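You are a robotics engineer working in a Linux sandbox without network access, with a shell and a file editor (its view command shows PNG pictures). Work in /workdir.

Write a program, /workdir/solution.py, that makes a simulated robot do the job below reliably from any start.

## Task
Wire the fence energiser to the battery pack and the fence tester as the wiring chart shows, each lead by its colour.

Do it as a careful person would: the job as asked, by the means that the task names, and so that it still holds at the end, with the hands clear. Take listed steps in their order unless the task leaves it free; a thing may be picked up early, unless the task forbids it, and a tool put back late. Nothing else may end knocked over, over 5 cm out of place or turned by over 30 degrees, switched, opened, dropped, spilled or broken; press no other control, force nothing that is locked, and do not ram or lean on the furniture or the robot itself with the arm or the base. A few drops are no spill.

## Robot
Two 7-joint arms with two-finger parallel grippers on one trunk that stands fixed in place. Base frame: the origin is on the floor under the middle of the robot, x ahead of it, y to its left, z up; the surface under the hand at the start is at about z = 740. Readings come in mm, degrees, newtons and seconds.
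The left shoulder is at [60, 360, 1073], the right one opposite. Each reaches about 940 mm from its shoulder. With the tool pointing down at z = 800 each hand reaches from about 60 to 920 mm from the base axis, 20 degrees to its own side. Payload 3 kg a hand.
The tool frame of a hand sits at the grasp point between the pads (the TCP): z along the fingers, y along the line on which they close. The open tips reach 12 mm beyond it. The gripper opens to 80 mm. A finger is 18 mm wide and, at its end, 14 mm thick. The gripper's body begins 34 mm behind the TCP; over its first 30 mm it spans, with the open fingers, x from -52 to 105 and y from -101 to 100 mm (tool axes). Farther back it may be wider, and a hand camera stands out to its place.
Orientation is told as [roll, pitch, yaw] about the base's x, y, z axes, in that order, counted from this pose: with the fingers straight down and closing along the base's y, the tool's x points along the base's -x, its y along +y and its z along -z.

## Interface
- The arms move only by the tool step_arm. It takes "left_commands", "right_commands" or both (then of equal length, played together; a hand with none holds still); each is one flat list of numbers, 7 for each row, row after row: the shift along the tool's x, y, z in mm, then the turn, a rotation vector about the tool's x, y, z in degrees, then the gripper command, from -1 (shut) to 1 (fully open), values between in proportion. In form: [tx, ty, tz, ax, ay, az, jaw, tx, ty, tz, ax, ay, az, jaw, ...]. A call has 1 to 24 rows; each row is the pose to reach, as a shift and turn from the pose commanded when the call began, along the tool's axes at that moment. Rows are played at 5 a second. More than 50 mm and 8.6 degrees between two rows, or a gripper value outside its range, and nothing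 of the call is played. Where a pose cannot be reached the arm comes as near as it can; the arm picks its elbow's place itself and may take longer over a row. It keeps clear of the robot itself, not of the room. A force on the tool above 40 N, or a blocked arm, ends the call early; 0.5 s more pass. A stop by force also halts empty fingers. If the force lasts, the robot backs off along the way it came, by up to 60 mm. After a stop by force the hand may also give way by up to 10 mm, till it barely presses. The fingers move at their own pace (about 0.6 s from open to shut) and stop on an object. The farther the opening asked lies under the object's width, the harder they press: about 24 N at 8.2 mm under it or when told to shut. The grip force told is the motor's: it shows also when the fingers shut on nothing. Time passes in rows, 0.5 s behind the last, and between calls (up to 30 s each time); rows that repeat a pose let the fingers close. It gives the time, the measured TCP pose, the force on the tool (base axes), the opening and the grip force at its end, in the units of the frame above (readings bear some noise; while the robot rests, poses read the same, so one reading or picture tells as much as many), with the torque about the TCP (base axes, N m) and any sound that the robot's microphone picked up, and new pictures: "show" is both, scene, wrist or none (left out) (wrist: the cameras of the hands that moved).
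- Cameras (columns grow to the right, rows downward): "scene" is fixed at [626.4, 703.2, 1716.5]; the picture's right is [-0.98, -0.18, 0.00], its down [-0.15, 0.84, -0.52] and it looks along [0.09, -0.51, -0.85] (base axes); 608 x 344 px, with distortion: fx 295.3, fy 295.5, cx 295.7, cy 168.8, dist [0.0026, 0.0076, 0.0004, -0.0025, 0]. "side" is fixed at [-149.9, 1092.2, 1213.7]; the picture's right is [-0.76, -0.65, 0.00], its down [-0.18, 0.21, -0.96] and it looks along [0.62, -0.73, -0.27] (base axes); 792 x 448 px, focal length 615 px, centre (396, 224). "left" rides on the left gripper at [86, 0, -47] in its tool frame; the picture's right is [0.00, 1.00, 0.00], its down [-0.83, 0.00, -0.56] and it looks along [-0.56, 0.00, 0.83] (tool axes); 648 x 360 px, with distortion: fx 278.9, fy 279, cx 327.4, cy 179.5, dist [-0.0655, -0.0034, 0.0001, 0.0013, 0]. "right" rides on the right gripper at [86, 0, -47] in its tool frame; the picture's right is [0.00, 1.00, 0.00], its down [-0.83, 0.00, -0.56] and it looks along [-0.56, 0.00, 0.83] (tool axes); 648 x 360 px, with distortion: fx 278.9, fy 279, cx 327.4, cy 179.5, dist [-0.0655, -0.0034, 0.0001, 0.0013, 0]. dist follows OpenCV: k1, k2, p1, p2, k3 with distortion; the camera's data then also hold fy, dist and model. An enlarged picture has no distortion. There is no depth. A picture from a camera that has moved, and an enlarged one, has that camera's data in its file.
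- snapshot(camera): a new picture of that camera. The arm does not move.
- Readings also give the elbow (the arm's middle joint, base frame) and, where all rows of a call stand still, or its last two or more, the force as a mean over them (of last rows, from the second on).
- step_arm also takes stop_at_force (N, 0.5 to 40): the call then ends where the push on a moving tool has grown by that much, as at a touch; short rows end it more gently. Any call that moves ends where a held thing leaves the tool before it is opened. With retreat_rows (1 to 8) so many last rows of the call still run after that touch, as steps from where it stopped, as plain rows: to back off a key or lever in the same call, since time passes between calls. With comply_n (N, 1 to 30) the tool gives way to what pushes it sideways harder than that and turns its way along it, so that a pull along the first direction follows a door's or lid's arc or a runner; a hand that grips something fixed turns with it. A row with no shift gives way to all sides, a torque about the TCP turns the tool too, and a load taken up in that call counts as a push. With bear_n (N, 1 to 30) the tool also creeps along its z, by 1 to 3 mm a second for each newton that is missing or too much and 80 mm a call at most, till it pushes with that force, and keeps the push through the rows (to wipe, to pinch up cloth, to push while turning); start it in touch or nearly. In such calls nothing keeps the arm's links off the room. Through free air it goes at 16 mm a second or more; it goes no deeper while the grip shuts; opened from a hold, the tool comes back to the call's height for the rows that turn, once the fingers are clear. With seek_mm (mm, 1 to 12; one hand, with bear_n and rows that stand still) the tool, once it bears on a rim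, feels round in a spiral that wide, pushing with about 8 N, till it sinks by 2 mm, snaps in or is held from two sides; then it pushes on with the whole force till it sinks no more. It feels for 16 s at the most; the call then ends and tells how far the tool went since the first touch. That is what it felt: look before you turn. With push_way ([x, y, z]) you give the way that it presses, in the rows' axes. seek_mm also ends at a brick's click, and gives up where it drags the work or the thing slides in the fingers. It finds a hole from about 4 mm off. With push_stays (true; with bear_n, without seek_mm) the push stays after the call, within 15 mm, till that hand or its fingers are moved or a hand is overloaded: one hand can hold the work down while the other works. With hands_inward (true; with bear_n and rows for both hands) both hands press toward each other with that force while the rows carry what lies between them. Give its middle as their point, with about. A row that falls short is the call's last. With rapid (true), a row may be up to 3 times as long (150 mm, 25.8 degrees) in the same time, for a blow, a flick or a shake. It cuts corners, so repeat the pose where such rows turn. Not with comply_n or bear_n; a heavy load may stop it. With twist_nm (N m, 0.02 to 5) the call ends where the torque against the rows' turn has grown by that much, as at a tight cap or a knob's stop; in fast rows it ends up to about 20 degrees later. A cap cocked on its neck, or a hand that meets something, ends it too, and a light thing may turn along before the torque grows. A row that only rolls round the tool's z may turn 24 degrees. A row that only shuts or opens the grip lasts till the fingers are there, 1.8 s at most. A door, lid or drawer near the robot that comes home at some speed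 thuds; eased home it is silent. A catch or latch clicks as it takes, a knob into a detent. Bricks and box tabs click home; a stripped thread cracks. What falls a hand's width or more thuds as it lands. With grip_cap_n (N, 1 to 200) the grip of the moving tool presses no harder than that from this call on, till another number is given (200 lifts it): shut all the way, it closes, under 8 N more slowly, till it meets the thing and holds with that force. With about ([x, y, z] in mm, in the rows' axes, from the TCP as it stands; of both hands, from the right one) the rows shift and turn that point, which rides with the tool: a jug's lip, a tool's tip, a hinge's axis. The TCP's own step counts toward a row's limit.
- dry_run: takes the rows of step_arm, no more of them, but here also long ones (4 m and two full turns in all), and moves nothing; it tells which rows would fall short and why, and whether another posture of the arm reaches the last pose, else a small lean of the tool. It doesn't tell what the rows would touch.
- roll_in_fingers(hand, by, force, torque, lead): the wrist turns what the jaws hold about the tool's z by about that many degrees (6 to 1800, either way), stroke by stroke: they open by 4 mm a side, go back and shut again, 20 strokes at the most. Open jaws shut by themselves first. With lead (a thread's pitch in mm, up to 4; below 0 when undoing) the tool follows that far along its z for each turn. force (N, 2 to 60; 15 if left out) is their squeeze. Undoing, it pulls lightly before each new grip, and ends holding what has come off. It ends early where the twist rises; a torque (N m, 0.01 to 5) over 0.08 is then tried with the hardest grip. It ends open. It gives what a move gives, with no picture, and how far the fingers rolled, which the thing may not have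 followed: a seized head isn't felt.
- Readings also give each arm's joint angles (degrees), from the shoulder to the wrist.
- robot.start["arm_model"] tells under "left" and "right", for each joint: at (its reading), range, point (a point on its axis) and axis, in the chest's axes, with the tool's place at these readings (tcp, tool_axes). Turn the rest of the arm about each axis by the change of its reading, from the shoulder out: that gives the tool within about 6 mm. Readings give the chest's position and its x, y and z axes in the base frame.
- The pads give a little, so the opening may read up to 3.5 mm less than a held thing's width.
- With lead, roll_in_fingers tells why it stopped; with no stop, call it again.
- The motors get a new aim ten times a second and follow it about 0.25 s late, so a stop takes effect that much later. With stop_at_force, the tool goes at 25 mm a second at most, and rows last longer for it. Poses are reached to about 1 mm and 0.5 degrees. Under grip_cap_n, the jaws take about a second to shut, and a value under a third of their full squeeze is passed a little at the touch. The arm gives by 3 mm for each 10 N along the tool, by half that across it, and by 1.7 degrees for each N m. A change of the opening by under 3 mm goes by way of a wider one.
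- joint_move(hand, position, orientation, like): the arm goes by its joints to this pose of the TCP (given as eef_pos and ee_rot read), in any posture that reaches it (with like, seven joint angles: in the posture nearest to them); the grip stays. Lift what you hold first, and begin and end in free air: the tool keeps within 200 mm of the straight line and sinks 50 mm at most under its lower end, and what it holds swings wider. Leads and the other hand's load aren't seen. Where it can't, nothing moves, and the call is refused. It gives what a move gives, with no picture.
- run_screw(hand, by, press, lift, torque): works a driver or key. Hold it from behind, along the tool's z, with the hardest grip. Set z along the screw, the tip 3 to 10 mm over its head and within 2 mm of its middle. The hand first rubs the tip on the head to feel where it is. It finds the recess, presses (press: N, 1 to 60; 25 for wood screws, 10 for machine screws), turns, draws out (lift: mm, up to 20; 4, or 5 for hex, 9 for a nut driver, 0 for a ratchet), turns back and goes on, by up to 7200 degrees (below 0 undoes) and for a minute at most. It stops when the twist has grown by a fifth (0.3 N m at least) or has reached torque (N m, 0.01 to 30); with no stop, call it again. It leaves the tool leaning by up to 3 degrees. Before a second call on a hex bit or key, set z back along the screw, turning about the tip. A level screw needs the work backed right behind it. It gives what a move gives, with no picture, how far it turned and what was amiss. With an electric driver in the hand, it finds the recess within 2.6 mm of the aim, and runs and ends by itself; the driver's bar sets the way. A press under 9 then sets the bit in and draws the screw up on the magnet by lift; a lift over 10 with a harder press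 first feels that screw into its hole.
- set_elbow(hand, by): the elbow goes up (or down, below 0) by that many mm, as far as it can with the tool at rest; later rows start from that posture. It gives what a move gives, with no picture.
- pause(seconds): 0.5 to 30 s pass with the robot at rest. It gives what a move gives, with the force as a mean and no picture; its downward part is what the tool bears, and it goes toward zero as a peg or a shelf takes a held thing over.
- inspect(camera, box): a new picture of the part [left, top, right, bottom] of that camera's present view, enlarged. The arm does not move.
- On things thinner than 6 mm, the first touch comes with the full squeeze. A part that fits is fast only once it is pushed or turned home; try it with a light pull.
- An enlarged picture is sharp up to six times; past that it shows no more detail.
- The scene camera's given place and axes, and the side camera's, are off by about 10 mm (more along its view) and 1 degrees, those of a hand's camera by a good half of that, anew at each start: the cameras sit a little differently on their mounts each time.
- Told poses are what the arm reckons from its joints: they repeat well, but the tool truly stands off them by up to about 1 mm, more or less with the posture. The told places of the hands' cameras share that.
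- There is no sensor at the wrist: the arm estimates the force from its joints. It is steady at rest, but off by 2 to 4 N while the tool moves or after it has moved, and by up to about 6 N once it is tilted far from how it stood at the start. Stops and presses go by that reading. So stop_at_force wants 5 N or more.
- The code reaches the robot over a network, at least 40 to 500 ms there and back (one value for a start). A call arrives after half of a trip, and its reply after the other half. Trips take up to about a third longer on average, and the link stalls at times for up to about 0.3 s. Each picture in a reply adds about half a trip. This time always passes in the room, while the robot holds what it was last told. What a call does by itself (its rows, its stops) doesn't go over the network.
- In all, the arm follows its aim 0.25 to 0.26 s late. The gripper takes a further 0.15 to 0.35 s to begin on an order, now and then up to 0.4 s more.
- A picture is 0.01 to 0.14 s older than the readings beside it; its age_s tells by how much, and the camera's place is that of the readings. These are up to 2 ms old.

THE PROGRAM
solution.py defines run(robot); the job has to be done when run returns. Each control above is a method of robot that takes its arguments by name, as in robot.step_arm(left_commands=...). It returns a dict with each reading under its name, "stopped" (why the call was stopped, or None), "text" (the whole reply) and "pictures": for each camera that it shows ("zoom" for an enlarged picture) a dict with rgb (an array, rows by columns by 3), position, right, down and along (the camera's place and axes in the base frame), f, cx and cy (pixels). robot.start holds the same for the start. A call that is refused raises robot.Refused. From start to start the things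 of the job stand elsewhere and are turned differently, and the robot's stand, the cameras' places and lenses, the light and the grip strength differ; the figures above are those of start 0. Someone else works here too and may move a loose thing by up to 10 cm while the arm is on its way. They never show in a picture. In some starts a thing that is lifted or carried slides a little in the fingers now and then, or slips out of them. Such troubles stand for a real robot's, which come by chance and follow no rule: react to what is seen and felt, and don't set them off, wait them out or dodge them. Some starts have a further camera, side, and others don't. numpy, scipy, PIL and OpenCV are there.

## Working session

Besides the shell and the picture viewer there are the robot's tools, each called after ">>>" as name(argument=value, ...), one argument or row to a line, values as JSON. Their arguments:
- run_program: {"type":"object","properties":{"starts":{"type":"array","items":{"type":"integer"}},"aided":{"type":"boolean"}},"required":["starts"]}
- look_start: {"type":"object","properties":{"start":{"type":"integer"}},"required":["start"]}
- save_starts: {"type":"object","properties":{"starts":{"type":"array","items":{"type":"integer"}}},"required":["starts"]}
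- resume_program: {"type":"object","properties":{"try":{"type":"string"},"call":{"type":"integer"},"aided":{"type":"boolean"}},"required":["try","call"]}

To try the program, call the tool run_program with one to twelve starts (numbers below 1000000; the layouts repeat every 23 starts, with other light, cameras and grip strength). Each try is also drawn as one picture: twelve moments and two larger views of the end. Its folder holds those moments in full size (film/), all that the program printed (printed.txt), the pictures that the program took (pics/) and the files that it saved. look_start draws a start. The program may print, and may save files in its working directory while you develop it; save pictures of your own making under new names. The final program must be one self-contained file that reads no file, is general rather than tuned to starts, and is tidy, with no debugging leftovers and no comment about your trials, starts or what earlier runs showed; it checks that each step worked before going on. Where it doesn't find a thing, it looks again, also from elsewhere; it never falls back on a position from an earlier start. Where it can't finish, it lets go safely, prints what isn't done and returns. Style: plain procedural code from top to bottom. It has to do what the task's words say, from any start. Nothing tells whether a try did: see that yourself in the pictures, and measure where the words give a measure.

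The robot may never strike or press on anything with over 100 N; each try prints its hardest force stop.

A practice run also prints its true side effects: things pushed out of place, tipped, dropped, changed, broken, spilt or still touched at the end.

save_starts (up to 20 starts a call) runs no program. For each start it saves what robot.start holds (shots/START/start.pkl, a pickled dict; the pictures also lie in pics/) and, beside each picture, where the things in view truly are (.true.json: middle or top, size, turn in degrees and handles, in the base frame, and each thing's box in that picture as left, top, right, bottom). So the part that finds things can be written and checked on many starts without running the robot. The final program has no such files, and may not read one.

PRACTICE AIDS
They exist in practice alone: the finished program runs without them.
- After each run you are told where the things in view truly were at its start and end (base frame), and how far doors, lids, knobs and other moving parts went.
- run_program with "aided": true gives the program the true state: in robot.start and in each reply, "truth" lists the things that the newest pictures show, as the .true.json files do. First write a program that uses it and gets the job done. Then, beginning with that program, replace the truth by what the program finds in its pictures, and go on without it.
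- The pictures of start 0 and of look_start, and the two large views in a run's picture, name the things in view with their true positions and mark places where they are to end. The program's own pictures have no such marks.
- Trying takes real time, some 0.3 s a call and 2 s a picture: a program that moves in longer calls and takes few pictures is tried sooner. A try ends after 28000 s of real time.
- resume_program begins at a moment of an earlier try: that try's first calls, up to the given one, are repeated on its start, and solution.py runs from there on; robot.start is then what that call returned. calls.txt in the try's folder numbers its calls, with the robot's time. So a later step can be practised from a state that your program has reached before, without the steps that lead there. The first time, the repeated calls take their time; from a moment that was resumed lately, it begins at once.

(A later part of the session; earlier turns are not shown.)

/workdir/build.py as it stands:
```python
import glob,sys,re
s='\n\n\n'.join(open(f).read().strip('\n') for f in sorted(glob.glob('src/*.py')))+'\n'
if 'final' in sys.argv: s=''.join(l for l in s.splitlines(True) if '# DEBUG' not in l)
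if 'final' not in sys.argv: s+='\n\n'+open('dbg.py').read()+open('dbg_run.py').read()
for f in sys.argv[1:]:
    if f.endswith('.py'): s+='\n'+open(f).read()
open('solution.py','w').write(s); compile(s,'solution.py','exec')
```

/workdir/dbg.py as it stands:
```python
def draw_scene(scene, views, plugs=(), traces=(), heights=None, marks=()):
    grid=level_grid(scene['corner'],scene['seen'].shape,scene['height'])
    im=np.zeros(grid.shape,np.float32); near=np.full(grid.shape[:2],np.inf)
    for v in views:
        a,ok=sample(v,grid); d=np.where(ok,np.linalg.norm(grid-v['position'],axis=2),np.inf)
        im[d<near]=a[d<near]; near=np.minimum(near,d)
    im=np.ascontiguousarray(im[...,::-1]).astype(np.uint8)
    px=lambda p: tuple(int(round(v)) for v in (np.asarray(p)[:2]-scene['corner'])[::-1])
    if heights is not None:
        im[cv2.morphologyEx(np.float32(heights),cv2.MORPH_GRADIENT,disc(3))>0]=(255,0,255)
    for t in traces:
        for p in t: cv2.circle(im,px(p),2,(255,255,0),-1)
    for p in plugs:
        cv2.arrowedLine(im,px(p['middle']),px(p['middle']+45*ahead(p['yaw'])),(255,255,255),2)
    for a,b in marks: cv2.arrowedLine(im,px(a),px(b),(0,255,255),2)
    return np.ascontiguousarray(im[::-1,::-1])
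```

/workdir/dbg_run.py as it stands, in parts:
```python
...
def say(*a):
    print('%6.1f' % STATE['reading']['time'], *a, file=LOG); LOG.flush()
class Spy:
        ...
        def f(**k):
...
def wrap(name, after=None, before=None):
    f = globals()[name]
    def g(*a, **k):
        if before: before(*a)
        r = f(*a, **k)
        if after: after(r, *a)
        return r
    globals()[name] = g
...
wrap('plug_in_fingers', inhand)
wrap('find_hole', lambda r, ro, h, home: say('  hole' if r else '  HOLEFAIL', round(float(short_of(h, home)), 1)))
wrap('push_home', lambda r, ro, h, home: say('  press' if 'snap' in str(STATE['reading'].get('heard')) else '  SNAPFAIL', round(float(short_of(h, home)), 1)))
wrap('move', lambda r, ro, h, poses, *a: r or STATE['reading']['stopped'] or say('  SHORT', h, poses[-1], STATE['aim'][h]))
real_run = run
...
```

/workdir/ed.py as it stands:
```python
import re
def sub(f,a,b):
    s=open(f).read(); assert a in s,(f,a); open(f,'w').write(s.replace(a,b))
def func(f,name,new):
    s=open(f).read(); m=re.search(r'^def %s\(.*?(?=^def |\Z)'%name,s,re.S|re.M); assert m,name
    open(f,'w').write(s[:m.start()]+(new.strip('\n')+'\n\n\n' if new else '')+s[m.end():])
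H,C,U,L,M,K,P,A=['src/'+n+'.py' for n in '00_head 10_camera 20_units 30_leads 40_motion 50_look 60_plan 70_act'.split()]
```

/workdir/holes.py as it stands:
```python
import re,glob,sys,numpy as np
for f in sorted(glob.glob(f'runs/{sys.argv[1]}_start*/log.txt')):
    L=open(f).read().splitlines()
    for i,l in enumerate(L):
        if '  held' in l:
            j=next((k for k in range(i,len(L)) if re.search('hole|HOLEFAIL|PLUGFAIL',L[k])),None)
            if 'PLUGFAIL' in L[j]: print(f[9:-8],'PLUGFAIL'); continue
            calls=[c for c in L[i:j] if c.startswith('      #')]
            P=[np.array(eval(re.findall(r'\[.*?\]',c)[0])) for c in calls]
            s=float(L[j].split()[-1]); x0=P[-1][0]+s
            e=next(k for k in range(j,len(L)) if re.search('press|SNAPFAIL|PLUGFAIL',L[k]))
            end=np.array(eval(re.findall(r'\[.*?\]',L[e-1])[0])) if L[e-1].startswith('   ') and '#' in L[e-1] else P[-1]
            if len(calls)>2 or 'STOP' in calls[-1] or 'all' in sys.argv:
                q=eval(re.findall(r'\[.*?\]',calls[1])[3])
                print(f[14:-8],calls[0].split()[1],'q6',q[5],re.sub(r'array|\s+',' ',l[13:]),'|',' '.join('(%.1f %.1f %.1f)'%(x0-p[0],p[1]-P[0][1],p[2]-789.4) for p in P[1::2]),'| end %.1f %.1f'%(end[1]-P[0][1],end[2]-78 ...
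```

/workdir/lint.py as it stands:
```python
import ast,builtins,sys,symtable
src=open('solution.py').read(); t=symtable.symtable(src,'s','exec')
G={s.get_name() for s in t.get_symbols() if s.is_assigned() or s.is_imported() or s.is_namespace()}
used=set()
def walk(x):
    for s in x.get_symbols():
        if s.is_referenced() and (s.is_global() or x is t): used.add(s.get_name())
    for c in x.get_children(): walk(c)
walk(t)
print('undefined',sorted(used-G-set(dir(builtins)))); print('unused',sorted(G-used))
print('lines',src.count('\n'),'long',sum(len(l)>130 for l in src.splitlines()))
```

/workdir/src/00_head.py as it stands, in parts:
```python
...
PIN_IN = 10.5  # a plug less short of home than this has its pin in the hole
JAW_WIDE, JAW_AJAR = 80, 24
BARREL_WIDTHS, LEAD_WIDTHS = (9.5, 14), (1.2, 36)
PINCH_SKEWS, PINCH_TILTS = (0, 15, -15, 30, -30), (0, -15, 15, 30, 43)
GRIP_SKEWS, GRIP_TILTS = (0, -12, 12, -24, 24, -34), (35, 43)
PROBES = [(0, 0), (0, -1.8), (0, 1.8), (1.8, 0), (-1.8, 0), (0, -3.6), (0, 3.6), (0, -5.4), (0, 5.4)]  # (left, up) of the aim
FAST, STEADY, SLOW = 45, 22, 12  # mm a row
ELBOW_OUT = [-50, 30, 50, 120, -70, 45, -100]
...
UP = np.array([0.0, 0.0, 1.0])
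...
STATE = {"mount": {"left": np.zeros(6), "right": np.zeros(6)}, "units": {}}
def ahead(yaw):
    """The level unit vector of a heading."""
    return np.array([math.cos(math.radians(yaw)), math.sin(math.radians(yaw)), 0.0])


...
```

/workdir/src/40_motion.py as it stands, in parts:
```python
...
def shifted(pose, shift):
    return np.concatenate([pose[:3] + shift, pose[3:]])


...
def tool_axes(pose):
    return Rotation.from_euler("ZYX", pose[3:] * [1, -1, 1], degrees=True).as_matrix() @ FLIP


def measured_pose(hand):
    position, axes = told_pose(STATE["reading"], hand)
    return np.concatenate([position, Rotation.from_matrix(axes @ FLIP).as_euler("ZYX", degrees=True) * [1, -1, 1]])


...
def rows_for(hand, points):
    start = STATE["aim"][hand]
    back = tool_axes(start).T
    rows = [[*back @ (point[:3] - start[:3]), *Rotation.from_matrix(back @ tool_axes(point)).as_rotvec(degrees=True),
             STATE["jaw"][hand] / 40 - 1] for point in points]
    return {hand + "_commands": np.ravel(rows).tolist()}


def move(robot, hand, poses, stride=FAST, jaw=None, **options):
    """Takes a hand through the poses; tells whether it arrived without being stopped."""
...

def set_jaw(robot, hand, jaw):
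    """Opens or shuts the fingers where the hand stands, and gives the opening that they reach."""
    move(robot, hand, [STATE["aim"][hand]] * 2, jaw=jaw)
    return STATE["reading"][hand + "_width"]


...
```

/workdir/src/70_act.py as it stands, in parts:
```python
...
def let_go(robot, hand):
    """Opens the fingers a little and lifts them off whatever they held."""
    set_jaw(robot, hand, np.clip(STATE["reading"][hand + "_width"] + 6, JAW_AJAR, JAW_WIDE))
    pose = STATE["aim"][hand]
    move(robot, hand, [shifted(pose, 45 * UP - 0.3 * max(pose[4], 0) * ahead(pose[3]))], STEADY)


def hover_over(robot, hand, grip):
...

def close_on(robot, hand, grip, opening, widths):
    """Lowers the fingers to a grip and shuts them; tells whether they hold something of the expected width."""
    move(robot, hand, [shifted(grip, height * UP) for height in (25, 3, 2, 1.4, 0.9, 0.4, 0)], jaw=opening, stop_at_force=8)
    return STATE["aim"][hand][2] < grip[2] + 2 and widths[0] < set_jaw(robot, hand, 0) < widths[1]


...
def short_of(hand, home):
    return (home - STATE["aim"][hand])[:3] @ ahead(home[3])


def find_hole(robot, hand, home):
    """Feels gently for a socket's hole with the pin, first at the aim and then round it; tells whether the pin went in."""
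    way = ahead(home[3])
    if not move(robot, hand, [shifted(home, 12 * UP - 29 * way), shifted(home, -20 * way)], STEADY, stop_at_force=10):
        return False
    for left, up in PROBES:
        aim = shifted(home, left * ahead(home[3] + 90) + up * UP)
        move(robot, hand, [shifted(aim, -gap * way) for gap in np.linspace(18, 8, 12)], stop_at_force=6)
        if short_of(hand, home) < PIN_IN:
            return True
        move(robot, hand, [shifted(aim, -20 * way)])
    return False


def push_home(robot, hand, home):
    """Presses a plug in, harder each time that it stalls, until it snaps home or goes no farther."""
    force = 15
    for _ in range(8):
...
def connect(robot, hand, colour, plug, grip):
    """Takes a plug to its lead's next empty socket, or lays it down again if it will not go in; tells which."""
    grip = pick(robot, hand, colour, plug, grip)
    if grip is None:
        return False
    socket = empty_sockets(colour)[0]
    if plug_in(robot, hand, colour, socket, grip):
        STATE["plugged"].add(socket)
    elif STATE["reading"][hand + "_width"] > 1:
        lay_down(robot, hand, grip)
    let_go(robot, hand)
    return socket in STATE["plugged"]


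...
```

View /workdir/v/a.png

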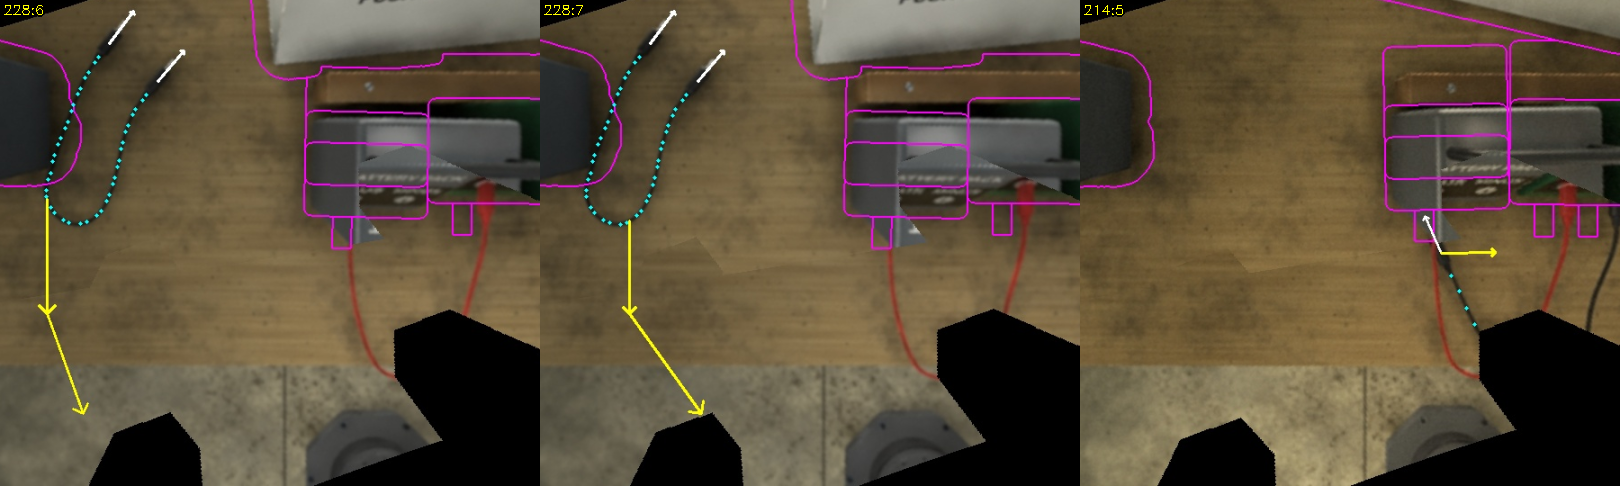

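```bash
cd /workdir && cat > e4.py <<'E'
from ed import *
sub(H,"(1.2, 36)","(0.5, 36)")
sub(H,"PROBES = [(0, 0), (0, -1.8), (0, 1.8), (1.8, 0), (-1.8, 0), (0, -3.6), (0, 3.6), (0, -5.4), (0, 5.4)]  # (left, up) of the aim\n",
"PROBE_PITCH, PROBE_COUNT = 1.8, 23\n")
func(A,'find_hole','''
def find_hole(robot, hand, home):
    """Feels gently for a socket's hole with the pin, at the aim and then round it; tells whether the pin went in."""
    way = ahead(home[3])
    if not move(robot, hand, [shifted(home, 12 * UP - 29 * way), shifted(home, -20 * way)], STEADY, stop_at_force=10):
        return False
    probes = sorted(itertools.product(range(-3, 4), repeat=2), key=lambda probe: math.hypot(1.1 * probe[0], probe[1]))
    for left, up in PROBE_PITCH * np.array(probes[:PROBE_COUNT]):
        aim = shifted(home, left * ahead(home[3] + 90) + up * UP)
        move(robot, hand, [shifted(aim, -gap * way) for gap in np.linspace(18, 8, 12)], stop_at_force=6)
        if not holds(hand, BARREL_WIDTHS):
            break
        if short_of(hand, home) < PIN_IN:
            return True
        move(robot, hand, [shifted(aim, -20 * way)])
    return False
''')
func(A,'push_home','''
def press(robot, hand, yaw, force, rows):
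    """Bears along a heading, giving way sideways; tells whether the plug snapped in or met a hard stop."""
    pose = STATE["aim"][hand]
    way = (tool_axes(pose).T @ ahead(yaw)).tolist()
    STATE["reading"] = robot.step_arm(**rows_for(hand, [pose] * rows), push_way=way, bear_n=force, comply_n=5)
    STATE["aim"][hand] = measured_pose(hand)
    return "snap" in str(STATE["reading"].get("heard")) or bool(STATE["reading"]["stopped"])


def push_home(robot, hand, home):
    """Presses a plug in, harder each time that it stalls, until it snaps in or goes no farther; then seats it."""
    force = 15
    for _ in range(8):
        before = short_of(hand, home)
        if force > 25 or press(robot, hand, home[3], force, 8):
            break
        if before - short_of(hand, home) < 3:
            force += 5
    if not STATE["reading"]["stopped"]:
        press(robot, hand, home[3], 15, 4)
''')
func(A,'close_on','''
def holds(hand, widths):
    return widths[0] < STATE["reading"][hand + "_width"] < widths[1]


def close_on(robot, hand, grip, opening, widths):
    """Lowers the fingers to a grip and shuts them; tells whether they hold something of the expected width."""
    descent = [shifted(grip, height * UP) for height in (25, 3, 2, 1.4, 0.9, 0.4, 0)]
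    move(robot, hand, descent, jaw=opening, stop_at_force=8)
    if STATE["aim"][hand][2] > grip[2] + 2:
        return False
    set_jaw(robot, hand, 0)
    return holds(hand, widths)
''')
func(M,'set_jaw','''
def set_jaw(robot, hand, jaw):
    """Opens or shuts the fingers where the hand stands."""
    move(robot, hand, [STATE["aim"][hand]] * 2, jaw=jaw)
''')
sub(A,'''    elif STATE["reading"][hand + "_width"] > 1:''','''    elif holds(hand, LEAD_WIDTHS):''')
sub(A,'''* ahead(pose[3]))], STEADY)
''','''* ahead(pose[3]))], STEADY)
    STATE["aim"][hand] = measured_pose(hand)
''')
s=open('dbg_run.py').read()
s=s.replace("""wrap('push_home', lambda r, ro, h, home: say('  press' if 'snap' in str(STATE['reading'].get('heard')) else '  SNAPFAIL', round(float(short_of(h, home)), 1)))""",
"""wrap('press', lambda r, *a: DB.update(snap=DB['snap'] or 'snap' in str(STATE['reading'].get('heard'))))
wrap('push_home', lambda r, ro, h, home: say('  press' if DB['snap'] else '  SNAPFAIL', round(float(short_of(h, home)), 1)), lambda *a: DB.update(snap=False))""")
s=s.replace("r or STATE['reading']['stopped'] or say('  SHORT'","r or STATE['reading']['stopped'] or 'let_go' in [f.name for f in traceback.extract_stack()] or say('  SHORT'")
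open('dbg_run.py','w').write(s)
E
python e4.py; python build.py; python lint.py; cat src/*.py | awk 'length>120' | wc -l; python -c "print([230+l for l in (0,1,2,3,5,6,9,10,11,12,13,15)])"
```

```text
undefined []
unused ['time']
lines 1208 long 14
23
[230, 231, 232, 233, 235, 236, 239, 240, 241, 242, 243, 245]
```

>>> run_program(
  starts=[230,231,232,233,235,236,239,240,241,242,243,245],
)

```text
start 230: the program ran to its end; ended at 830 s after 332 calls; force stops 0; side effects: none; picture: runs/015_start230/film.png
truly, at the start (base frame, mm): red lead middle [761.0, 380.0, 743.0]; red plug middle [866.0, 436.0, 746.0], turned -70.0 degrees; red plug middle [889.0, 372.0, 746.0], turned -70.0 degrees; black lead middle [601.0, 591.0, 743.0]; black plug middle [716.0, 546.0, 746.0], turned -127.0 degrees; black plug middle [675.0, 491.0, 746.0], turned -127.0 degrees; green lead middle [752.0, -232.0, 744.0]; green plug middle [865.0, -185.0, 746.0], turned -81.0 degrees; green plug middle [876.0, -252.0, 746.0], turned -81.0 degrees; orange lead middle [657.0, -276.0, 743.0]; orange plug middle [762.0, -210.0, 746.0], turned -74.0 degrees; orange plug middle [781.0, -275.0, 746.0], turned -74.0 degrees; battery pack middle [795.0, 280.0, 811.0], turned -90.0 degrees; fence tester middle [795.0, -80.0, 795.0], turned -90.0 degrees; fence energiser middle [795.0, 100.0, 800.0], turned -90.0 degrees
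truly, at the end (base frame, mm): red lead middle [618.0, 247.0, 759.0]; red plug middle [732.0, 306.0, 780.0], turned -90.0 degrees; red plug middle [733.0, 175.0, 780.0], turned -90.0 degrees; black lead middle [617.0, 187.0, 760.0]; black plug middle [732.0, 254.0, 780.0], turned -91.0 degrees; black plug middle [733.0, 126.0, 780.0], turned -90.0 degrees; green lead middle [621.0, -10.0, 762.0]; green plug middle [733.0, 74.0, 780.0], turned -90.0 degrees; green plug middle [732.0, -105.0, 780.0], turned -92.0 degrees; orange lead middle [617.0, -14.0, 758.0]; orange plug middle [733.0, 25.0, 780.0], turned -90.0 degrees; orange plug middle [733.0, -53.0, 780.0], turned -91.0 degrees; label middle [788.0, 695.0, 815.0], turned -90.0 degrees; battery pack middle [795.0, 280.0, 811.0], turned -90.0 degrees; fence tester middle [796.0, -80.0, 795.0], turned -90.0 degrees; follower middle [755.0, -500.0, 760.0], turned -90.0 degrees

start 231: the program ran to its end; ended at 779 s after 317 calls; force stops 0; side effects: none; picture: runs/015_start231/film.png
truly, at the start (base frame, mm): red lead middle [644.0, 449.0, 743.0]; red plug middle [762.0, 488.0, 746.0], turned -87.0 degrees; red plug middle [765.0, 420.0, 746.0], turned -87.0 degrees; black lead middle [737.0, 633.0, 743.0]; black plug middle [856.0, 596.0, 746.0], turned -123.0 degrees; black plug middle [818.0, 539.0, 746.0], turned -123.0 degrees; green lead middle [575.0, -31.0, 742.0]; green plug middle [697.0, -18.0, 746.0], turned -100.0 degrees; green plug middle [686.0, -84.0, 746.0], turned -100.0 degrees; orange lead middle [580.0, -196.0, 742.0]; orange plug middle [701.0, -171.0, 746.0], turned -94.0 degrees; orange plug middle [696.0, -238.0, 746.0], turned -94.0 degrees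; fence tester middle [795.0, -30.0, 795.0], turned -90.0 degrees; battery pack middle [795.0, 330.0, 811.0], turned -90.0 degrees; fence energiser middle [795.0, 150.0, 800.0], turned -90.0 degrees; follower middle [755.0, -450.0, 760.0], turned -90.0 degrees
truly, at the end (base frame, mm): red lead middle [618.0, 288.0, 759.0]; red plug middle [732.0, 356.0, 780.0], turned -90.0 degrees; red plug middle [733.0, 225.0, 780.0], turned -90.0 degrees; black lead middle [617.0, 235.0, 763.0]; black plug middle [733.0, 176.0, 780.0], turned 90.0 degrees; black plug middle [732.0, 304.0, 780.0], turned 90.0 degrees; green lead middle [622.0, 35.0, 760.0]; green plug middle [733.0, 124.0, 780.0], turned -90.0 degrees; green plug middle [733.0, -56.0, 780.0], turned -90.0 degrees; orange lead middle [616.0, 41.0, 761.0]; orange plug middle [733.0, 75.0, 780.0], turned -90.0 degrees; orange plug middle [733.0, -4.0, 780.0], turned -90.0 degrees; label middle [788.0, 745.0, 815.0], turned -90.0 degrees; battery pack middle [795.0, 330.0, 811.0], turned -90.0 degrees; fence tester middle [796.0, -30.0, 795.0], turned -90.0 degrees; follower middle [755.0, -450.0, 760.0], turned -90.0 degrees

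start 232: the program ran to its end; ended at 700 s after 256 calls; force stops 0; side effects: none; picture: runs/015_start232/film.png
truly, at the start (base frame, mm): red lead middle [728.0, 384.0, 743.0]; red plug middle [832.0, 448.0, 746.0], turned -71.0 degrees; red plug middle [853.0, 384.0, 746.0], turned -71.0 degrees; black lead middle [763.0, 524.0, 743.0]; black plug middle [866.0, 592.0, 746.0], turned -73.0 degrees; black plug middle [886.0, 527.0, 746.0], turned -73.0 degrees; green lead middle [588.0, -226.0, 743.0]; green plug middle [708.0, -196.0, 746.0], turned -92.0 degrees; green plug middle [705.0, -263.0, 747.0], turned -92.0 degrees; orange lead middle [693.0, -284.0, 743.0]; orange plug middle [787.0, -204.0, 746.0], turned -66.0 degrees; orange plug middle [815.0, -266.0, 746.0], turned -66.0 degrees; battery pack middle [791.0, 287.0, 811.0], turned -87.0 degrees; fence energiser middle [795.0, 100.0, 800.0], turned -90.0 degrees; fence tester middle [781.0, -86.0, 795.0], turned -88.0 degrees
truly, at the end (base frame, mm): red lead middle [615.0, 238.0, 759.0]; red plug middle [726.0, 309.0, 780.0], turned -86.0 degrees; red plug middle [733.0, 175.0, 780.0], turned -90.0 degrees; black lead middle [616.0, 189.0, 760.0]; black plug middle [730.0, 257.0, 780.0], turned -86.0 degrees; black plug middle [733.0, 126.0, 780.0], turned -90.0 degrees; green lead middle [623.0, -16.0, 759.0]; green plug middle [733.0, 74.0, 780.0], turned -90.0 degrees; green plug middle [733.0, -110.0, 780.0], turned -91.0 degrees; orange lead middle [616.0, -13.0, 760.0]; orange plug middle [733.0, 25.0, 780.0], turned -90.0 degrees; orange plug middle [733.0, -58.0, 780.0], turned -89.0 degrees; battery pack middle [791.0, 287.0, 811.0], turned -86.0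 degrees; label middle [788.0, 695.0, 815.0], turned -90.0 degrees; fence tester middle [796.0, -84.0, 795.0], turned -90.0 degrees; follower middle [755.0, -500.0, 760.0], turned -90.0 degrees

start 233: the program ran to its end; ended at 545 s after 231 calls; force stops 0; side effects: none; picture: runs/015_start233/film.png
truly, at the start (base frame, mm): red lead middle [635.0, 371.0, 743.0]; red plug middle [739.0, 439.0, 746.0], turned -73.0 degrees; red plug middle [759.0, 374.0, 746.0], turned -73.0 degrees; black lead middle [587.0, 562.0, 742.0]; black plug middle [710.0, 547.0, 746.0], turned -112.0 degrees; black plug middle [684.0, 485.0, 746.0], turned -112.0 degrees; green lead middle [576.0, -27.0, 742.0]; green plug middle [691.0, -72.0, 746.0], turned -127.0 degrees; green plug middle [650.0, -126.0, 746.0], turned -127.0 degrees; orange lead middle [632.0, -354.0, 743.0]; orange plug middle [728.0, -277.0, 746.0], turned -67.0 degrees; orange plug middle [754.0, -340.0, 746.0], turned -67.0 degrees; fence tester middle [795.0, -80.0, 795.0], turned -90.0 degrees; fence energiser middle [795.0, 100.0, 800.0], turned -90.0 degrees; battery pack middle [795.0, 280.0, 811.0], turned -90.0 degrees
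truly, at the end (base frame, mm): red lead middle [618.0, 239.0, 759.0]; red plug middle [732.0, 306.0, 780.0], turned -90.0 degrees; red plug middle [733.0, 175.0, 780.0], turned -90.0 degrees; black lead middle [617.0, 189.0, 760.0]; black plug middle [733.0, 254.0, 780.0], turned -90.0 degrees; black plug middle [733.0, 126.0, 780.0], turned -90.0 degrees; green lead middle [622.0, -15.0, 759.0]; green plug middle [733.0, 74.0, 780.0], turned -90.0 degrees; green plug middle [733.0, -106.0, 780.0], turned -90.0 degrees; orange lead middle [616.0, -10.0, 760.0]; orange plug middle [733.0, 25.0, 780.0], turned -90.0 degrees; orange plug middle [733.0, -54.0, 780.0], turned -89.0 degrees; label middle [788.0, 695.0, 815.0], turned -90.0 degrees; battery pack middle [796.0, 280.0, 811.0], turned -90.0 degrees; fence tester middle [796.0, -80.0, 795.0], turned -90.0 degrees; follower middle [755.0, -500.0, 760.0], turned -90.0 degrees

start 235: the program ran to its end; ended at 672 s after 252 calls; force stops 0; side effects: none; picture: runs/015_start235/film.png
truly, at the start (base frame, mm): red lead middle [793.0, 427.0, 743.0]; red plug middle [908.0, 473.0, 746.0], turned -84.0 degrees; red plug middle [915.0, 405.0, 746.0], turned -84.0 degrees; black lead middle [639.0, 552.0, 743.0]; black plug middle [762.0, 563.0, 746.0], turned -101.0 degrees; black plug middle [750.0, 497.0, 746.0], turned -101.0 degrees; green lead middle [600.0, -283.0, 744.0]; green plug middle [685.0, -189.0, 746.0], turned -55.0 degrees; green plug middle [713.0, -244.0, 747.0], turned -60.0 degrees; orange lead middle [687.0, -323.0, 743.0]; orange plug middle [797.0, -268.0, 746.0], turned -80.0 degrees; orange plug middle [810.0, -335.0, 746.0], turned -79.0 degrees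; fence tester middle [795.0, -80.0, 795.0], turned -90.0 degrees; battery pack middle [793.0, 281.0, 811.0], turned -91.0 degrees; fence energiser middle [795.0, 100.0, 800.0], turned -90.0 degrees
truly, at the end (base frame, mm): red lead middle [618.0, 239.0, 759.0]; red plug middle [731.0, 309.0, 780.0], turned -91.0 degrees; red plug middle [733.0, 175.0, 780.0], turned -90.0 degrees; black lead middle [617.0, 192.0, 760.0]; black plug middle [730.0, 257.0, 780.0], turned -91.0 degrees; black plug middle [733.0, 126.0, 780.0], turned -90.0 degrees; green lead middle [622.0, -14.0, 759.0]; green plug middle [733.0, 74.0, 780.0], turned -90.0 degrees; green plug middle [733.0, -106.0, 780.0], turned -90.0 degrees; orange lead middle [616.0, -12.0, 759.0]; orange plug middle [733.0, 25.0, 780.0], turned -90.0 degrees; orange plug middle [733.0, -54.0, 779.0], turned -90.0 degrees; label middle [788.0, 695.0, 815.0], turned -90.0 degrees; battery pack middle [794.0, 281.0, 811.0], turned -91.0 degrees; fence tester middle [796.0, -80.0, 795.0], turned -90.0 degrees; follower middle [755.0, -500.0, 760.0], turned -90.0 degrees

start 236: the program ran to its end; ended at 771 s after 318 calls; force stops 0; side effects: none; picture: runs/015_start236/film.png
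truly, at the start (base frame, mm): red lead middle [786.0, 407.0, 743.0]; red plug middle [892.0, 471.0, 746.0], turned -75.0 degrees; red plug middle [910.0, 406.0, 746.0], turned -75.0 degrees; black lead middle [656.0, 459.0, 743.0]; black plug middle [775.0, 492.0, 746.0], turned -90.0 degrees; black plug middle [775.0, 424.0, 747.0], turned -90.0 degrees; green lead middle [785.0, -210.0, 743.0]; green plug middle [908.0, -201.0, 746.0], turned -102.0 degrees; green plug middle [894.0, -268.0, 746.0], turned -102.0 degrees; orange lead middle [625.0, -345.0, 743.0]; orange plug middle [737.0, -293.0, 746.0], turned -81.0 degrees; orange plug middle [748.0, -360.0, 746.0], turned -81.0 degrees; battery pack middle [780.0, 281.0, 811.0], turned -91.0 degrees; fence tester middle [795.0, -80.0, 795.0], turned -90.0 degrees; fence energiser middle [795.0, 100.0, 800.0], turned -90.0 degrees; follower middle [755.0, -500.0, 760.0], turned -90.0 degrees
truly, at the end (base frame, mm): red lead middle [611.0, 231.0, 759.0]; red plug middle [717.0, 308.0, 780.0], turned -91.0 degrees; red plug middle [733.0, 175.0, 780.0], turned -90.0 degrees; black lead middle [610.0, 186.0, 758.0]; black plug middle [717.0, 256.0, 780.0], turned -91.0 degrees; black plug middle [733.0, 126.0, 780.0], turned -90.0 degrees; green lead middle [622.0, -13.0, 759.0]; green plug middle [733.0, 74.0, 780.0], turned -90.0 degrees; green plug middle [733.0, -106.0, 780.0], turned -90.0 degrees; orange lead middle [616.0, -9.0, 760.0]; orange plug middle [733.0, 25.0, 780.0], turned -90.0 degrees; orange plug middle [733.0, -54.0, 780.0], turned -90.0 degrees; battery pack middle [780.0, 281.0, 811.0], turned -91.0 degrees; label middle [788.0, 695.0, 815.0], turned -90.0 degrees; fence tester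 middle [796.0, -80.0, 795.0], turned -90.0 degrees; follower middle [755.0, -500.0, 760.0], turned -90.0 degrees

start 239: the program ran to its end; ended at 709 s after 285 calls; force stops 0; side effects: none; picture: runs/015_start239/film.png
truly, at the start (base frame, mm): red lead middle [636.0, 401.0, 744.0]; red plug middle [751.0, 448.0, 747.0], turned -81.0 degrees; red plug middle [757.0, 381.0, 746.0], turned -84.0 degrees; black lead middle [745.0, 450.0, 743.0]; black plug middle [856.0, 503.0, 746.0], turned -80.0 degrees; black plug middle [868.0, 436.0, 746.0], turned -81.0 degrees; green lead middle [784.0, -225.0, 743.0]; green plug middle [892.0, -163.0, 746.0], turned -76.0 degrees; green plug middle [908.0, -229.0, 746.0], turned -76.0 degrees; orange lead middle [715.0, -388.0, 743.0]; orange plug middle [791.0, -290.0, 746.0], turned -54.0 degrees; orange plug middle [831.0, -345.0, 746.0], turned -54.0 degrees; fence tester middle [795.0, -80.0, 795.0], turned -90.0 degrees; fence energiser middle [795.0, 100.0, 800.0], turned -90.0 degrees; battery pack middle [795.0, 280.0, 811.0], turned -90.0 degrees
truly, at the end (base frame, mm): red lead middle [618.0, 239.0, 759.0]; red plug middle [732.0, 306.0, 780.0], turned -90.0 degrees; red plug middle [733.0, 175.0, 780.0], turned -90.0 degrees; black lead middle [618.0, 187.0, 760.0]; black plug middle [732.0, 254.0, 780.0], turned -91.0 degrees; black plug middle [733.0, 126.0, 780.0], turned -90.0 degrees; green lead middle [622.0, -14.0, 759.0]; green plug middle [733.0, 74.0, 780.0], turned -90.0 degrees; green plug middle [733.0, -106.0, 780.0], turned -90.0 degrees; orange lead middle [616.0, -13.0, 760.0]; orange plug middle [733.0, 25.0, 780.0], turned -90.0 degrees; orange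 plug middle [733.0, -54.0, 779.0], turned -90.0 degrees; label middle [788.0, 695.0, 815.0], turned -90.0 degrees; battery pack middle [795.0, 280.0, 811.0], turned -90.0 degrees; fence tester middle [796.0, -80.0, 795.0], turned -90.0 degrees; follower middle [755.0, -500.0, 760.0], turned -90.0 degrees

start 240: the program ran to its end; ended at 793 s after 300 calls; force stops 0; side effects: none; picture: runs/015_start240/film.png
truly, at the start (base frame, mm): red lead middle [756.0, 447.0, 746.0]; red plug middle [885.0, 458.0, 746.0], turned -116.0 degrees; red plug middle [855.0, 397.0, 746.0], turned -116.0 degrees; black lead middle [586.0, 420.0, 742.0]; black plug middle [694.0, 481.0, 746.0], turned -77.0 degrees; black plug middle [710.0, 415.0, 746.0], turned -77.0 degrees; green lead middle [632.0, -215.0, 743.0]; green plug middle [748.0, -171.0, 746.0], turned -85.0 degrees; green plug middle [754.0, -238.0, 746.0], turned -85.0 degrees; orange lead middle [772.0, -356.0, 743.0]; orange plug middle [846.0, -257.0, 746.0], turned -53.0 degrees; orange plug middle [887.0, -311.0, 746.0], turned -53.0 degrees; battery pack middle [791.0, 281.0, 811.0], turned -89.0 degrees; fence energiser middle [795.0, 100.0, 800.0], turned -90.0 degrees; fence tester middle [795.0, -80.0, 795.0], turned -90.0 degrees
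truly, at the end (base frame, mm): red lead middle [618.0, 218.0, 765.0]; red plug middle [727.0, 305.0, 780.0], turned -89.0 degrees; red plug middle [733.0, 175.0, 780.0], turned -90.0 degrees; black lead middle [619.0, 186.0, 772.0]; black plug middle [733.0, 126.0, 780.0], turned -90.0 degrees; black plug middle [729.0, 253.0, 780.0], turned 91.0 degrees; green lead middle [622.0, -12.0, 759.0]; green plug middle [733.0, 74.0, 780.0], turned -90.0 degrees; green plug middle [733.0, -106.0, 780.0], turned -91.0 degrees; orange lead middle [616.0, -14.0, 760.0]; orange plug middle [733.0, 25.0, 780.0], turned -90.0 degrees; orange plug middle [733.0, -54.0, 780.0], turned -90.0 degrees; label middle [788.0, 695.0, 815.0], turned -90.0 degrees; battery pack middle [791.0, 281.0, 811.0], turned -89.0 degrees; fence tester middle [796.0, -80.0, 795.0], turned -90.0 degrees; follower middle [755.0, -500.0, 760.0], turned -90.0 degrees

start 241: the program ran to its end; ended at 723 s after 271 calls; force stops 0; side effects: none; picture: runs/015_start241/film.png
truly, at the start (base frame, mm): red lead middle [777.0, 394.0, 743.0]; red plug middle [882.0, 461.0, 746.0], turned -73.0 degrees; red plug middle [901.0, 395.0, 746.0], turned -73.0 degrees; black lead middle [596.0, 561.0, 743.0]; black plug middle [718.0, 541.0, 746.0], turned -115.0 degrees; black plug middle [689.0, 480.0, 746.0], turned -115.0 degrees; green lead middle [631.0, -213.0, 743.0]; green plug middle [751.0, -181.0, 746.0], turned -91.0 degrees; green plug middle [750.0, -249.0, 746.0], turned -91.0 degrees; orange lead middle [728.0, -322.0, 743.0]; orange plug middle [839.0, -269.0, 746.0], turned -80.0 degrees; orange plug middle [851.0, -336.0, 746.0], turned -80.0 degrees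; fence tester middle [795.0, -80.0, 795.0], turned -90.0 degrees; battery pack middle [795.0, 280.0, 811.0], turned -90.0 degrees; fence energiser middle [795.0, 100.0, 800.0], turned -90.0 degrees
truly, at the end (base frame, mm): red lead middle [618.0, 238.0, 759.0]; red plug middle [733.0, 306.0, 780.0], turned -90.0 degrees; red plug middle [733.0, 175.0, 780.0], turned -90.0 degrees; black lead middle [617.0, 189.0, 760.0]; black plug middle [732.0, 254.0, 780.0], turned -90.0 degrees; black plug middle [733.0, 126.0, 780.0], turned -90.0 degrees; green lead middle [622.0, -14.0, 759.0]; green plug middle [733.0, 74.0, 780.0], turned -90.0 degrees; green plug middle [733.0, -106.0, 780.0], turned -90.0 degrees; orange lead middle [616.0, -14.0, 760.0]; orange plug middle [733.0, 25.0, 780.0], turned -90.0 degrees; orange plug middle [733.0, -54.0, 780.0], turned -90.0 degrees; label middle [788.0, 695.0, 815.0], turned -90.0 degrees; battery pack middle [795.0, 280.0, 811.0], turned -90.0 degrees; fence tester middle [796.0, -80.0, 795.0], turned -90.0 degrees; follower middle [755.0, -500.0, 760.0], turned -90.0 degrees

start 242: the program ran to its end; ended at 765 s after 296 calls; force stops 0; side effects: none; picture: runs/015_start242/film.png
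truly, at the start (base frame, mm): red lead middle [636.0, 406.0, 743.0]; red plug middle [756.0, 435.0, 746.0], turned -93.0 degrees; red plug middle [754.0, 366.0, 746.0], turned -91.0 degrees; black lead middle [711.0, 414.0, 744.0]; black plug middle [812.0, 472.0, 746.0], turned -79.0 degrees; black plug middle [844.0, 402.0, 746.0], turned -81.0 degrees; green lead middle [596.0, -223.0, 743.0]; green plug middle [680.0, -132.0, 746.0], turned -59.0 degrees; green plug middle [715.0, -190.0, 746.0], turned -59.0 degrees; orange lead middle [773.0, -226.0, 743.0]; orange plug middle [900.0, -207.0, 746.0], turned -108.0 degrees; orange plug middle [879.0, -271.0, 746.0], turned -108.0 degrees; fence tester middle [777.0, -85.0, 795.0], turned -95.0 degrees; fence energiser middle [795.0, 100.0, 800.0], turned -90.0 degrees
truly, at the end (base frame, mm): red lead middle [618.0, 237.0, 760.0]; red plug middle [733.0, 306.0, 780.0], turned -90.0 degrees; red plug middle [733.0, 175.0, 780.0], turned -90.0 degrees; black lead middle [618.0, 184.0, 759.0]; black plug middle [733.0, 254.0, 780.0], turned -90.0 degrees; black plug middle [733.0, 126.0, 780.0], turned -90.0 degrees; green lead middle [620.0, -12.0, 759.0]; green plug middle [733.0, 74.0, 780.0], turned -90.0 degrees; green plug middle [729.0, -106.0, 780.0], turned -94.0 degrees; orange lead middle [616.0, -20.0, 760.0]; orange plug middle [733.0, 25.0, 780.0], turned -90.0 degrees; orange plug middle [731.0, -55.0, 780.0], turned -92.0 degrees; label middle [788.0, 695.0, 815.0], turned -90.0 degrees; fence tester middle [793.0, -84.0, 795.0], turned -93.0 degrees; battery pack middle [796.0, 280.0, 811.0], turned -90.0 degrees; follower middle [755.0, -500.0, 760.0], turned -90.0 degrees

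start 243: the program ran to its end; ended at 676 s after 274 calls; force stops 0; side effects: none; picture: runs/015_start243/film.png
truly, at the start (base frame, mm): red lead middle [725.0, 410.0, 743.0]; red plug middle [846.0, 439.0, 746.0], turned -92.0 degrees; red plug middle [843.0, 371.0, 746.0], turned -92.0 degrees; black lead middle [713.0, 557.0, 743.0]; black plug middle [835.0, 580.0, 746.0], turned -95.0 degrees; black plug middle [829.0, 512.0, 746.0], turned -95.0 degrees; green lead middle [603.0, -232.0, 743.0]; green plug middle [719.0, -189.0, 747.0], turned -86.0 degrees; green plug middle [724.0, -257.0, 746.0], turned -86.0 degrees; orange lead middle [718.0, -190.0, 743.0]; orange plug middle [841.0, -178.0, 746.0], turned -101.0 degrees; orange plug middle [828.0, -245.0, 746.0], turned -101.0 degrees; fence tester middle [775.0, -84.0, 795.0], turned -90.0 degrees; fence energiser middle [795.0, 100.0, 800.0], turned -90.0 degrees
truly, at the end (base frame, mm): red lead middle [618.0, 236.0, 759.0]; red plug middle [732.0, 306.0, 780.0], turned -90.0 degrees; red plug middle [733.0, 175.0, 780.0], turned -90.0 degrees; black lead middle [617.0, 191.0, 760.0]; black plug middle [732.0, 254.0, 780.0], turned -90.0 degrees; black plug middle [733.0, 126.0, 780.0], turned -90.0 degrees; green lead middle [621.0, -13.0, 759.0]; green plug middle [733.0, 74.0, 780.0], turned -90.0 degrees; green plug middle [730.0, -107.0, 780.0], turned -93.0 degrees; orange lead middle [616.0, -12.0, 760.0]; orange plug middle [733.0, 25.0, 780.0], turned -90.0 degrees; orange plug middle [732.0, -56.0, 780.0], turned -91.0 degrees; label middle [788.0, 695.0, 815.0], turned -90.0 degrees; battery pack middle [795.0, 280.0, 811.0], turned -90.0 degrees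; fence tester middle [794.0, -84.0, 795.0], turned -92.0 degrees; follower middle [755.0, -500.0, 760.0], turned -90.0 degrees

start 245: the program ran to its end; ended at 650 s after 254 calls; force stops 0; side effects: none; picture: runs/015_start245/film.png
truly, at the start (base frame, mm): red lead middle [773.0, 477.0, 743.0]; red plug middle [885.0, 529.0, 746.0], turned -81.0 degrees; red plug middle [895.0, 462.0, 746.0], turned -81.0 degrees; black lead middle [625.0, 656.0, 743.0]; black plug middle [748.0, 643.0, 746.0], turned -112.0 degrees; black plug middle [723.0, 580.0, 746.0], turned -112.0 degrees; green lead middle [583.0, -163.0, 742.0]; green plug middle [669.0, -75.0, 746.0], turned -60.0 degrees; green plug middle [703.0, -133.0, 746.0], turned -60.0 degrees; orange lead middle [759.0, -186.0, 743.0]; orange plug middle [884.0, -209.0, 746.0], turned -123.0 degrees; orange plug middle [847.0, -266.0, 746.0], turned -123.0 degrees; fence tester middle [795.0, -30.0, 795.0], turned -90.0 degrees
truly, at the end (base frame, mm): red lead middle [618.0, 286.0, 759.0]; red plug middle [732.0, 356.0, 780.0], turned -90.0 degrees; red plug middle [733.0, 225.0, 780.0], turned -90.0 degrees; black lead middle [617.0, 240.0, 760.0]; black plug middle [732.0, 304.0, 780.0], turned -90.0 degrees; black plug middle [733.0, 176.0, 780.0], turned -90.0 degrees; green lead middle [622.0, 35.0, 759.0]; green plug middle [733.0, 124.0, 780.0], turned -90.0 degrees; green plug middle [733.0, -56.0, 780.0], turned -90.0 degrees; orange lead middle [617.0, 27.0, 760.0]; orange plug middle [733.0, 75.0, 780.0], turned -90.0 degrees; orange plug middle [733.0, -4.0, 780.0], turned -90.0 degrees; label middle [788.0, 745.0, 815.0], turned -90.0 degrees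; battery pack middle [795.0, 330.0, 811.0], turned -90.0 degrees; fence tester middle [796.0, -30.0, 795.0], turned -90.0 degrees; follower middle [755.0, -450.0, 760.0], turned -90.0 degrees
```

```bash
cd /workdir; cat > odd.sh <<'E'
for f in runs/$1_start*/log.txt; do echo "== ${f:14:-8} tugs $(grep -c ' TUG ' $f) picks $(grep -c ' PICK ' $f) presses $(grep -c ' press ' $f) maps $(grep -c ' MAP ' $f) stops $(grep -c STOP $f) minunit $(grep ' unit ' $f | awk '$1>1{print $NF}' | sort -n | head -1)"; grep -E "FAIL|SHORT|GAP|CRASH|dry|limit|thud|pop|Refus|DROP" $f | cut -c1-${2:-150}; cat ${f%log.txt}printed.txt; done
E
bash odd.sh 015; python holes.py 015 | cut -c1-200 | awk -F'|' '{n=gsub(/\(/,"(",$2); if(n>1) print}'; grep -h STOP runs/01[45]*/log.txt | sed 's/.*hand)://' | cut -c1-60 | sort | uniq -c
```

```text
== 230 tugs 7 picks 8 presses 8 maps 15 stops 1 minunit 0.63
== 231 tugs 2 picks 9 presses 8 maps 11 stops 23 minunit 0.53
 336.2   HOLEFAIL 20.0
 336.2 PLUGFAIL ('energiser', 'MINUS')
== 232 tugs 2 picks 8 presses 8 maps 10 stops 3 minunit 0.58
== 233 tugs 1 picks 8 presses 8 maps 9 stops 1 minunit 0.59
== 235 tugs 2 picks 8 presses 8 maps 10 stops 2 minunit 0.56
== 236 tugs 6 picks 8 presses 8 maps 14 stops 3 minunit 0.59
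== 239 tugs 4 picks 8 presses 8 maps 12 stops 3 minunit 0.57
== 240 tugs 5 picks 8 presses 8 maps 13 stops 4 minunit 0.59
== 241 tugs 3 picks 8 presses 8 maps 11 stops 2 minunit 0.55
== 242 tugs 5 picks 8 presses 8 maps 13 stops 0 minunit 0.59
== 243 tugs 3 picks 8 presses 8 maps 11 stops 4 minunit 0.6
== 245 tugs 2 picks 8 presses 8 maps 10 stops 3 minunit 0.59
231 l q6 8  [19.5 -2.1] []   (11.7 -0.9 -1.3) (11.9 -0.9 -0.9) (19.7 1.1 2.5) (11.9 -1.1 -0.8) (18.5 0.0 0.2) (13.9 -0.9 -0.4) (16.5 -1.4 0.2) (16.3 -0.5 0.1) (19.7 3.8 0.6) (18.9 -0.5 -1.8) (19.3 0.0
232 r q6 29  [27.5 1. ] []   (10.1 0.2 0.6) (11.2 -0.4 -2.4) (8.0 0.2 1.8)   end -0.2 1.3
232 r q6 31  [24.5 1.1] []   (10.6 -0.1 -0.6) (8.0 0.4 -1.1)   end 4.8 -1.6
233 r q6 44  [23.5 0. ] []   (9.7 0.3 -1.5) (8.0 0.2 -1.9)   end 0.4 -1.6
235 r q6 35  [26.5 -1.3] []   (12.3 0.5 -0.7) (8.0 -0.1 -1.9)   end 0.6 -1.3
236 r q6 31  [23.5 0.6] []   (12.0 0.1 -1.0) (9.0 0.7 -1.5)   end 0.4 -0.8
239 l q6 0  [23.5 -0.2] []   (10.6 -0.2 0.3) (12.1 0.4 -2.5) (8.0 -0.3 1.2)   end -0.1 1.2
241 r q6 31  [24.5 1. ] []   (10.2 0.1 -1.0) (8.0 -0.1 -1.6)   end 0.3 -1.3
243 r q6 34  [26.5 -1.1] []   (11.9 0.6 -0.1) (12.9 0.6 -1.5) (8.9 0.1 1.3)   end 3.1 0.9
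245 r q6 38  [24.5 -1.1] []   (10.6 -0.3 -0.3) (11.3 0.2 -1.7) (10.4 0.2 1.3) (8.0 -1.0 0.3)   end -0.6 0.2
     73  the force on the tool changed by as much as was asked; the 
```

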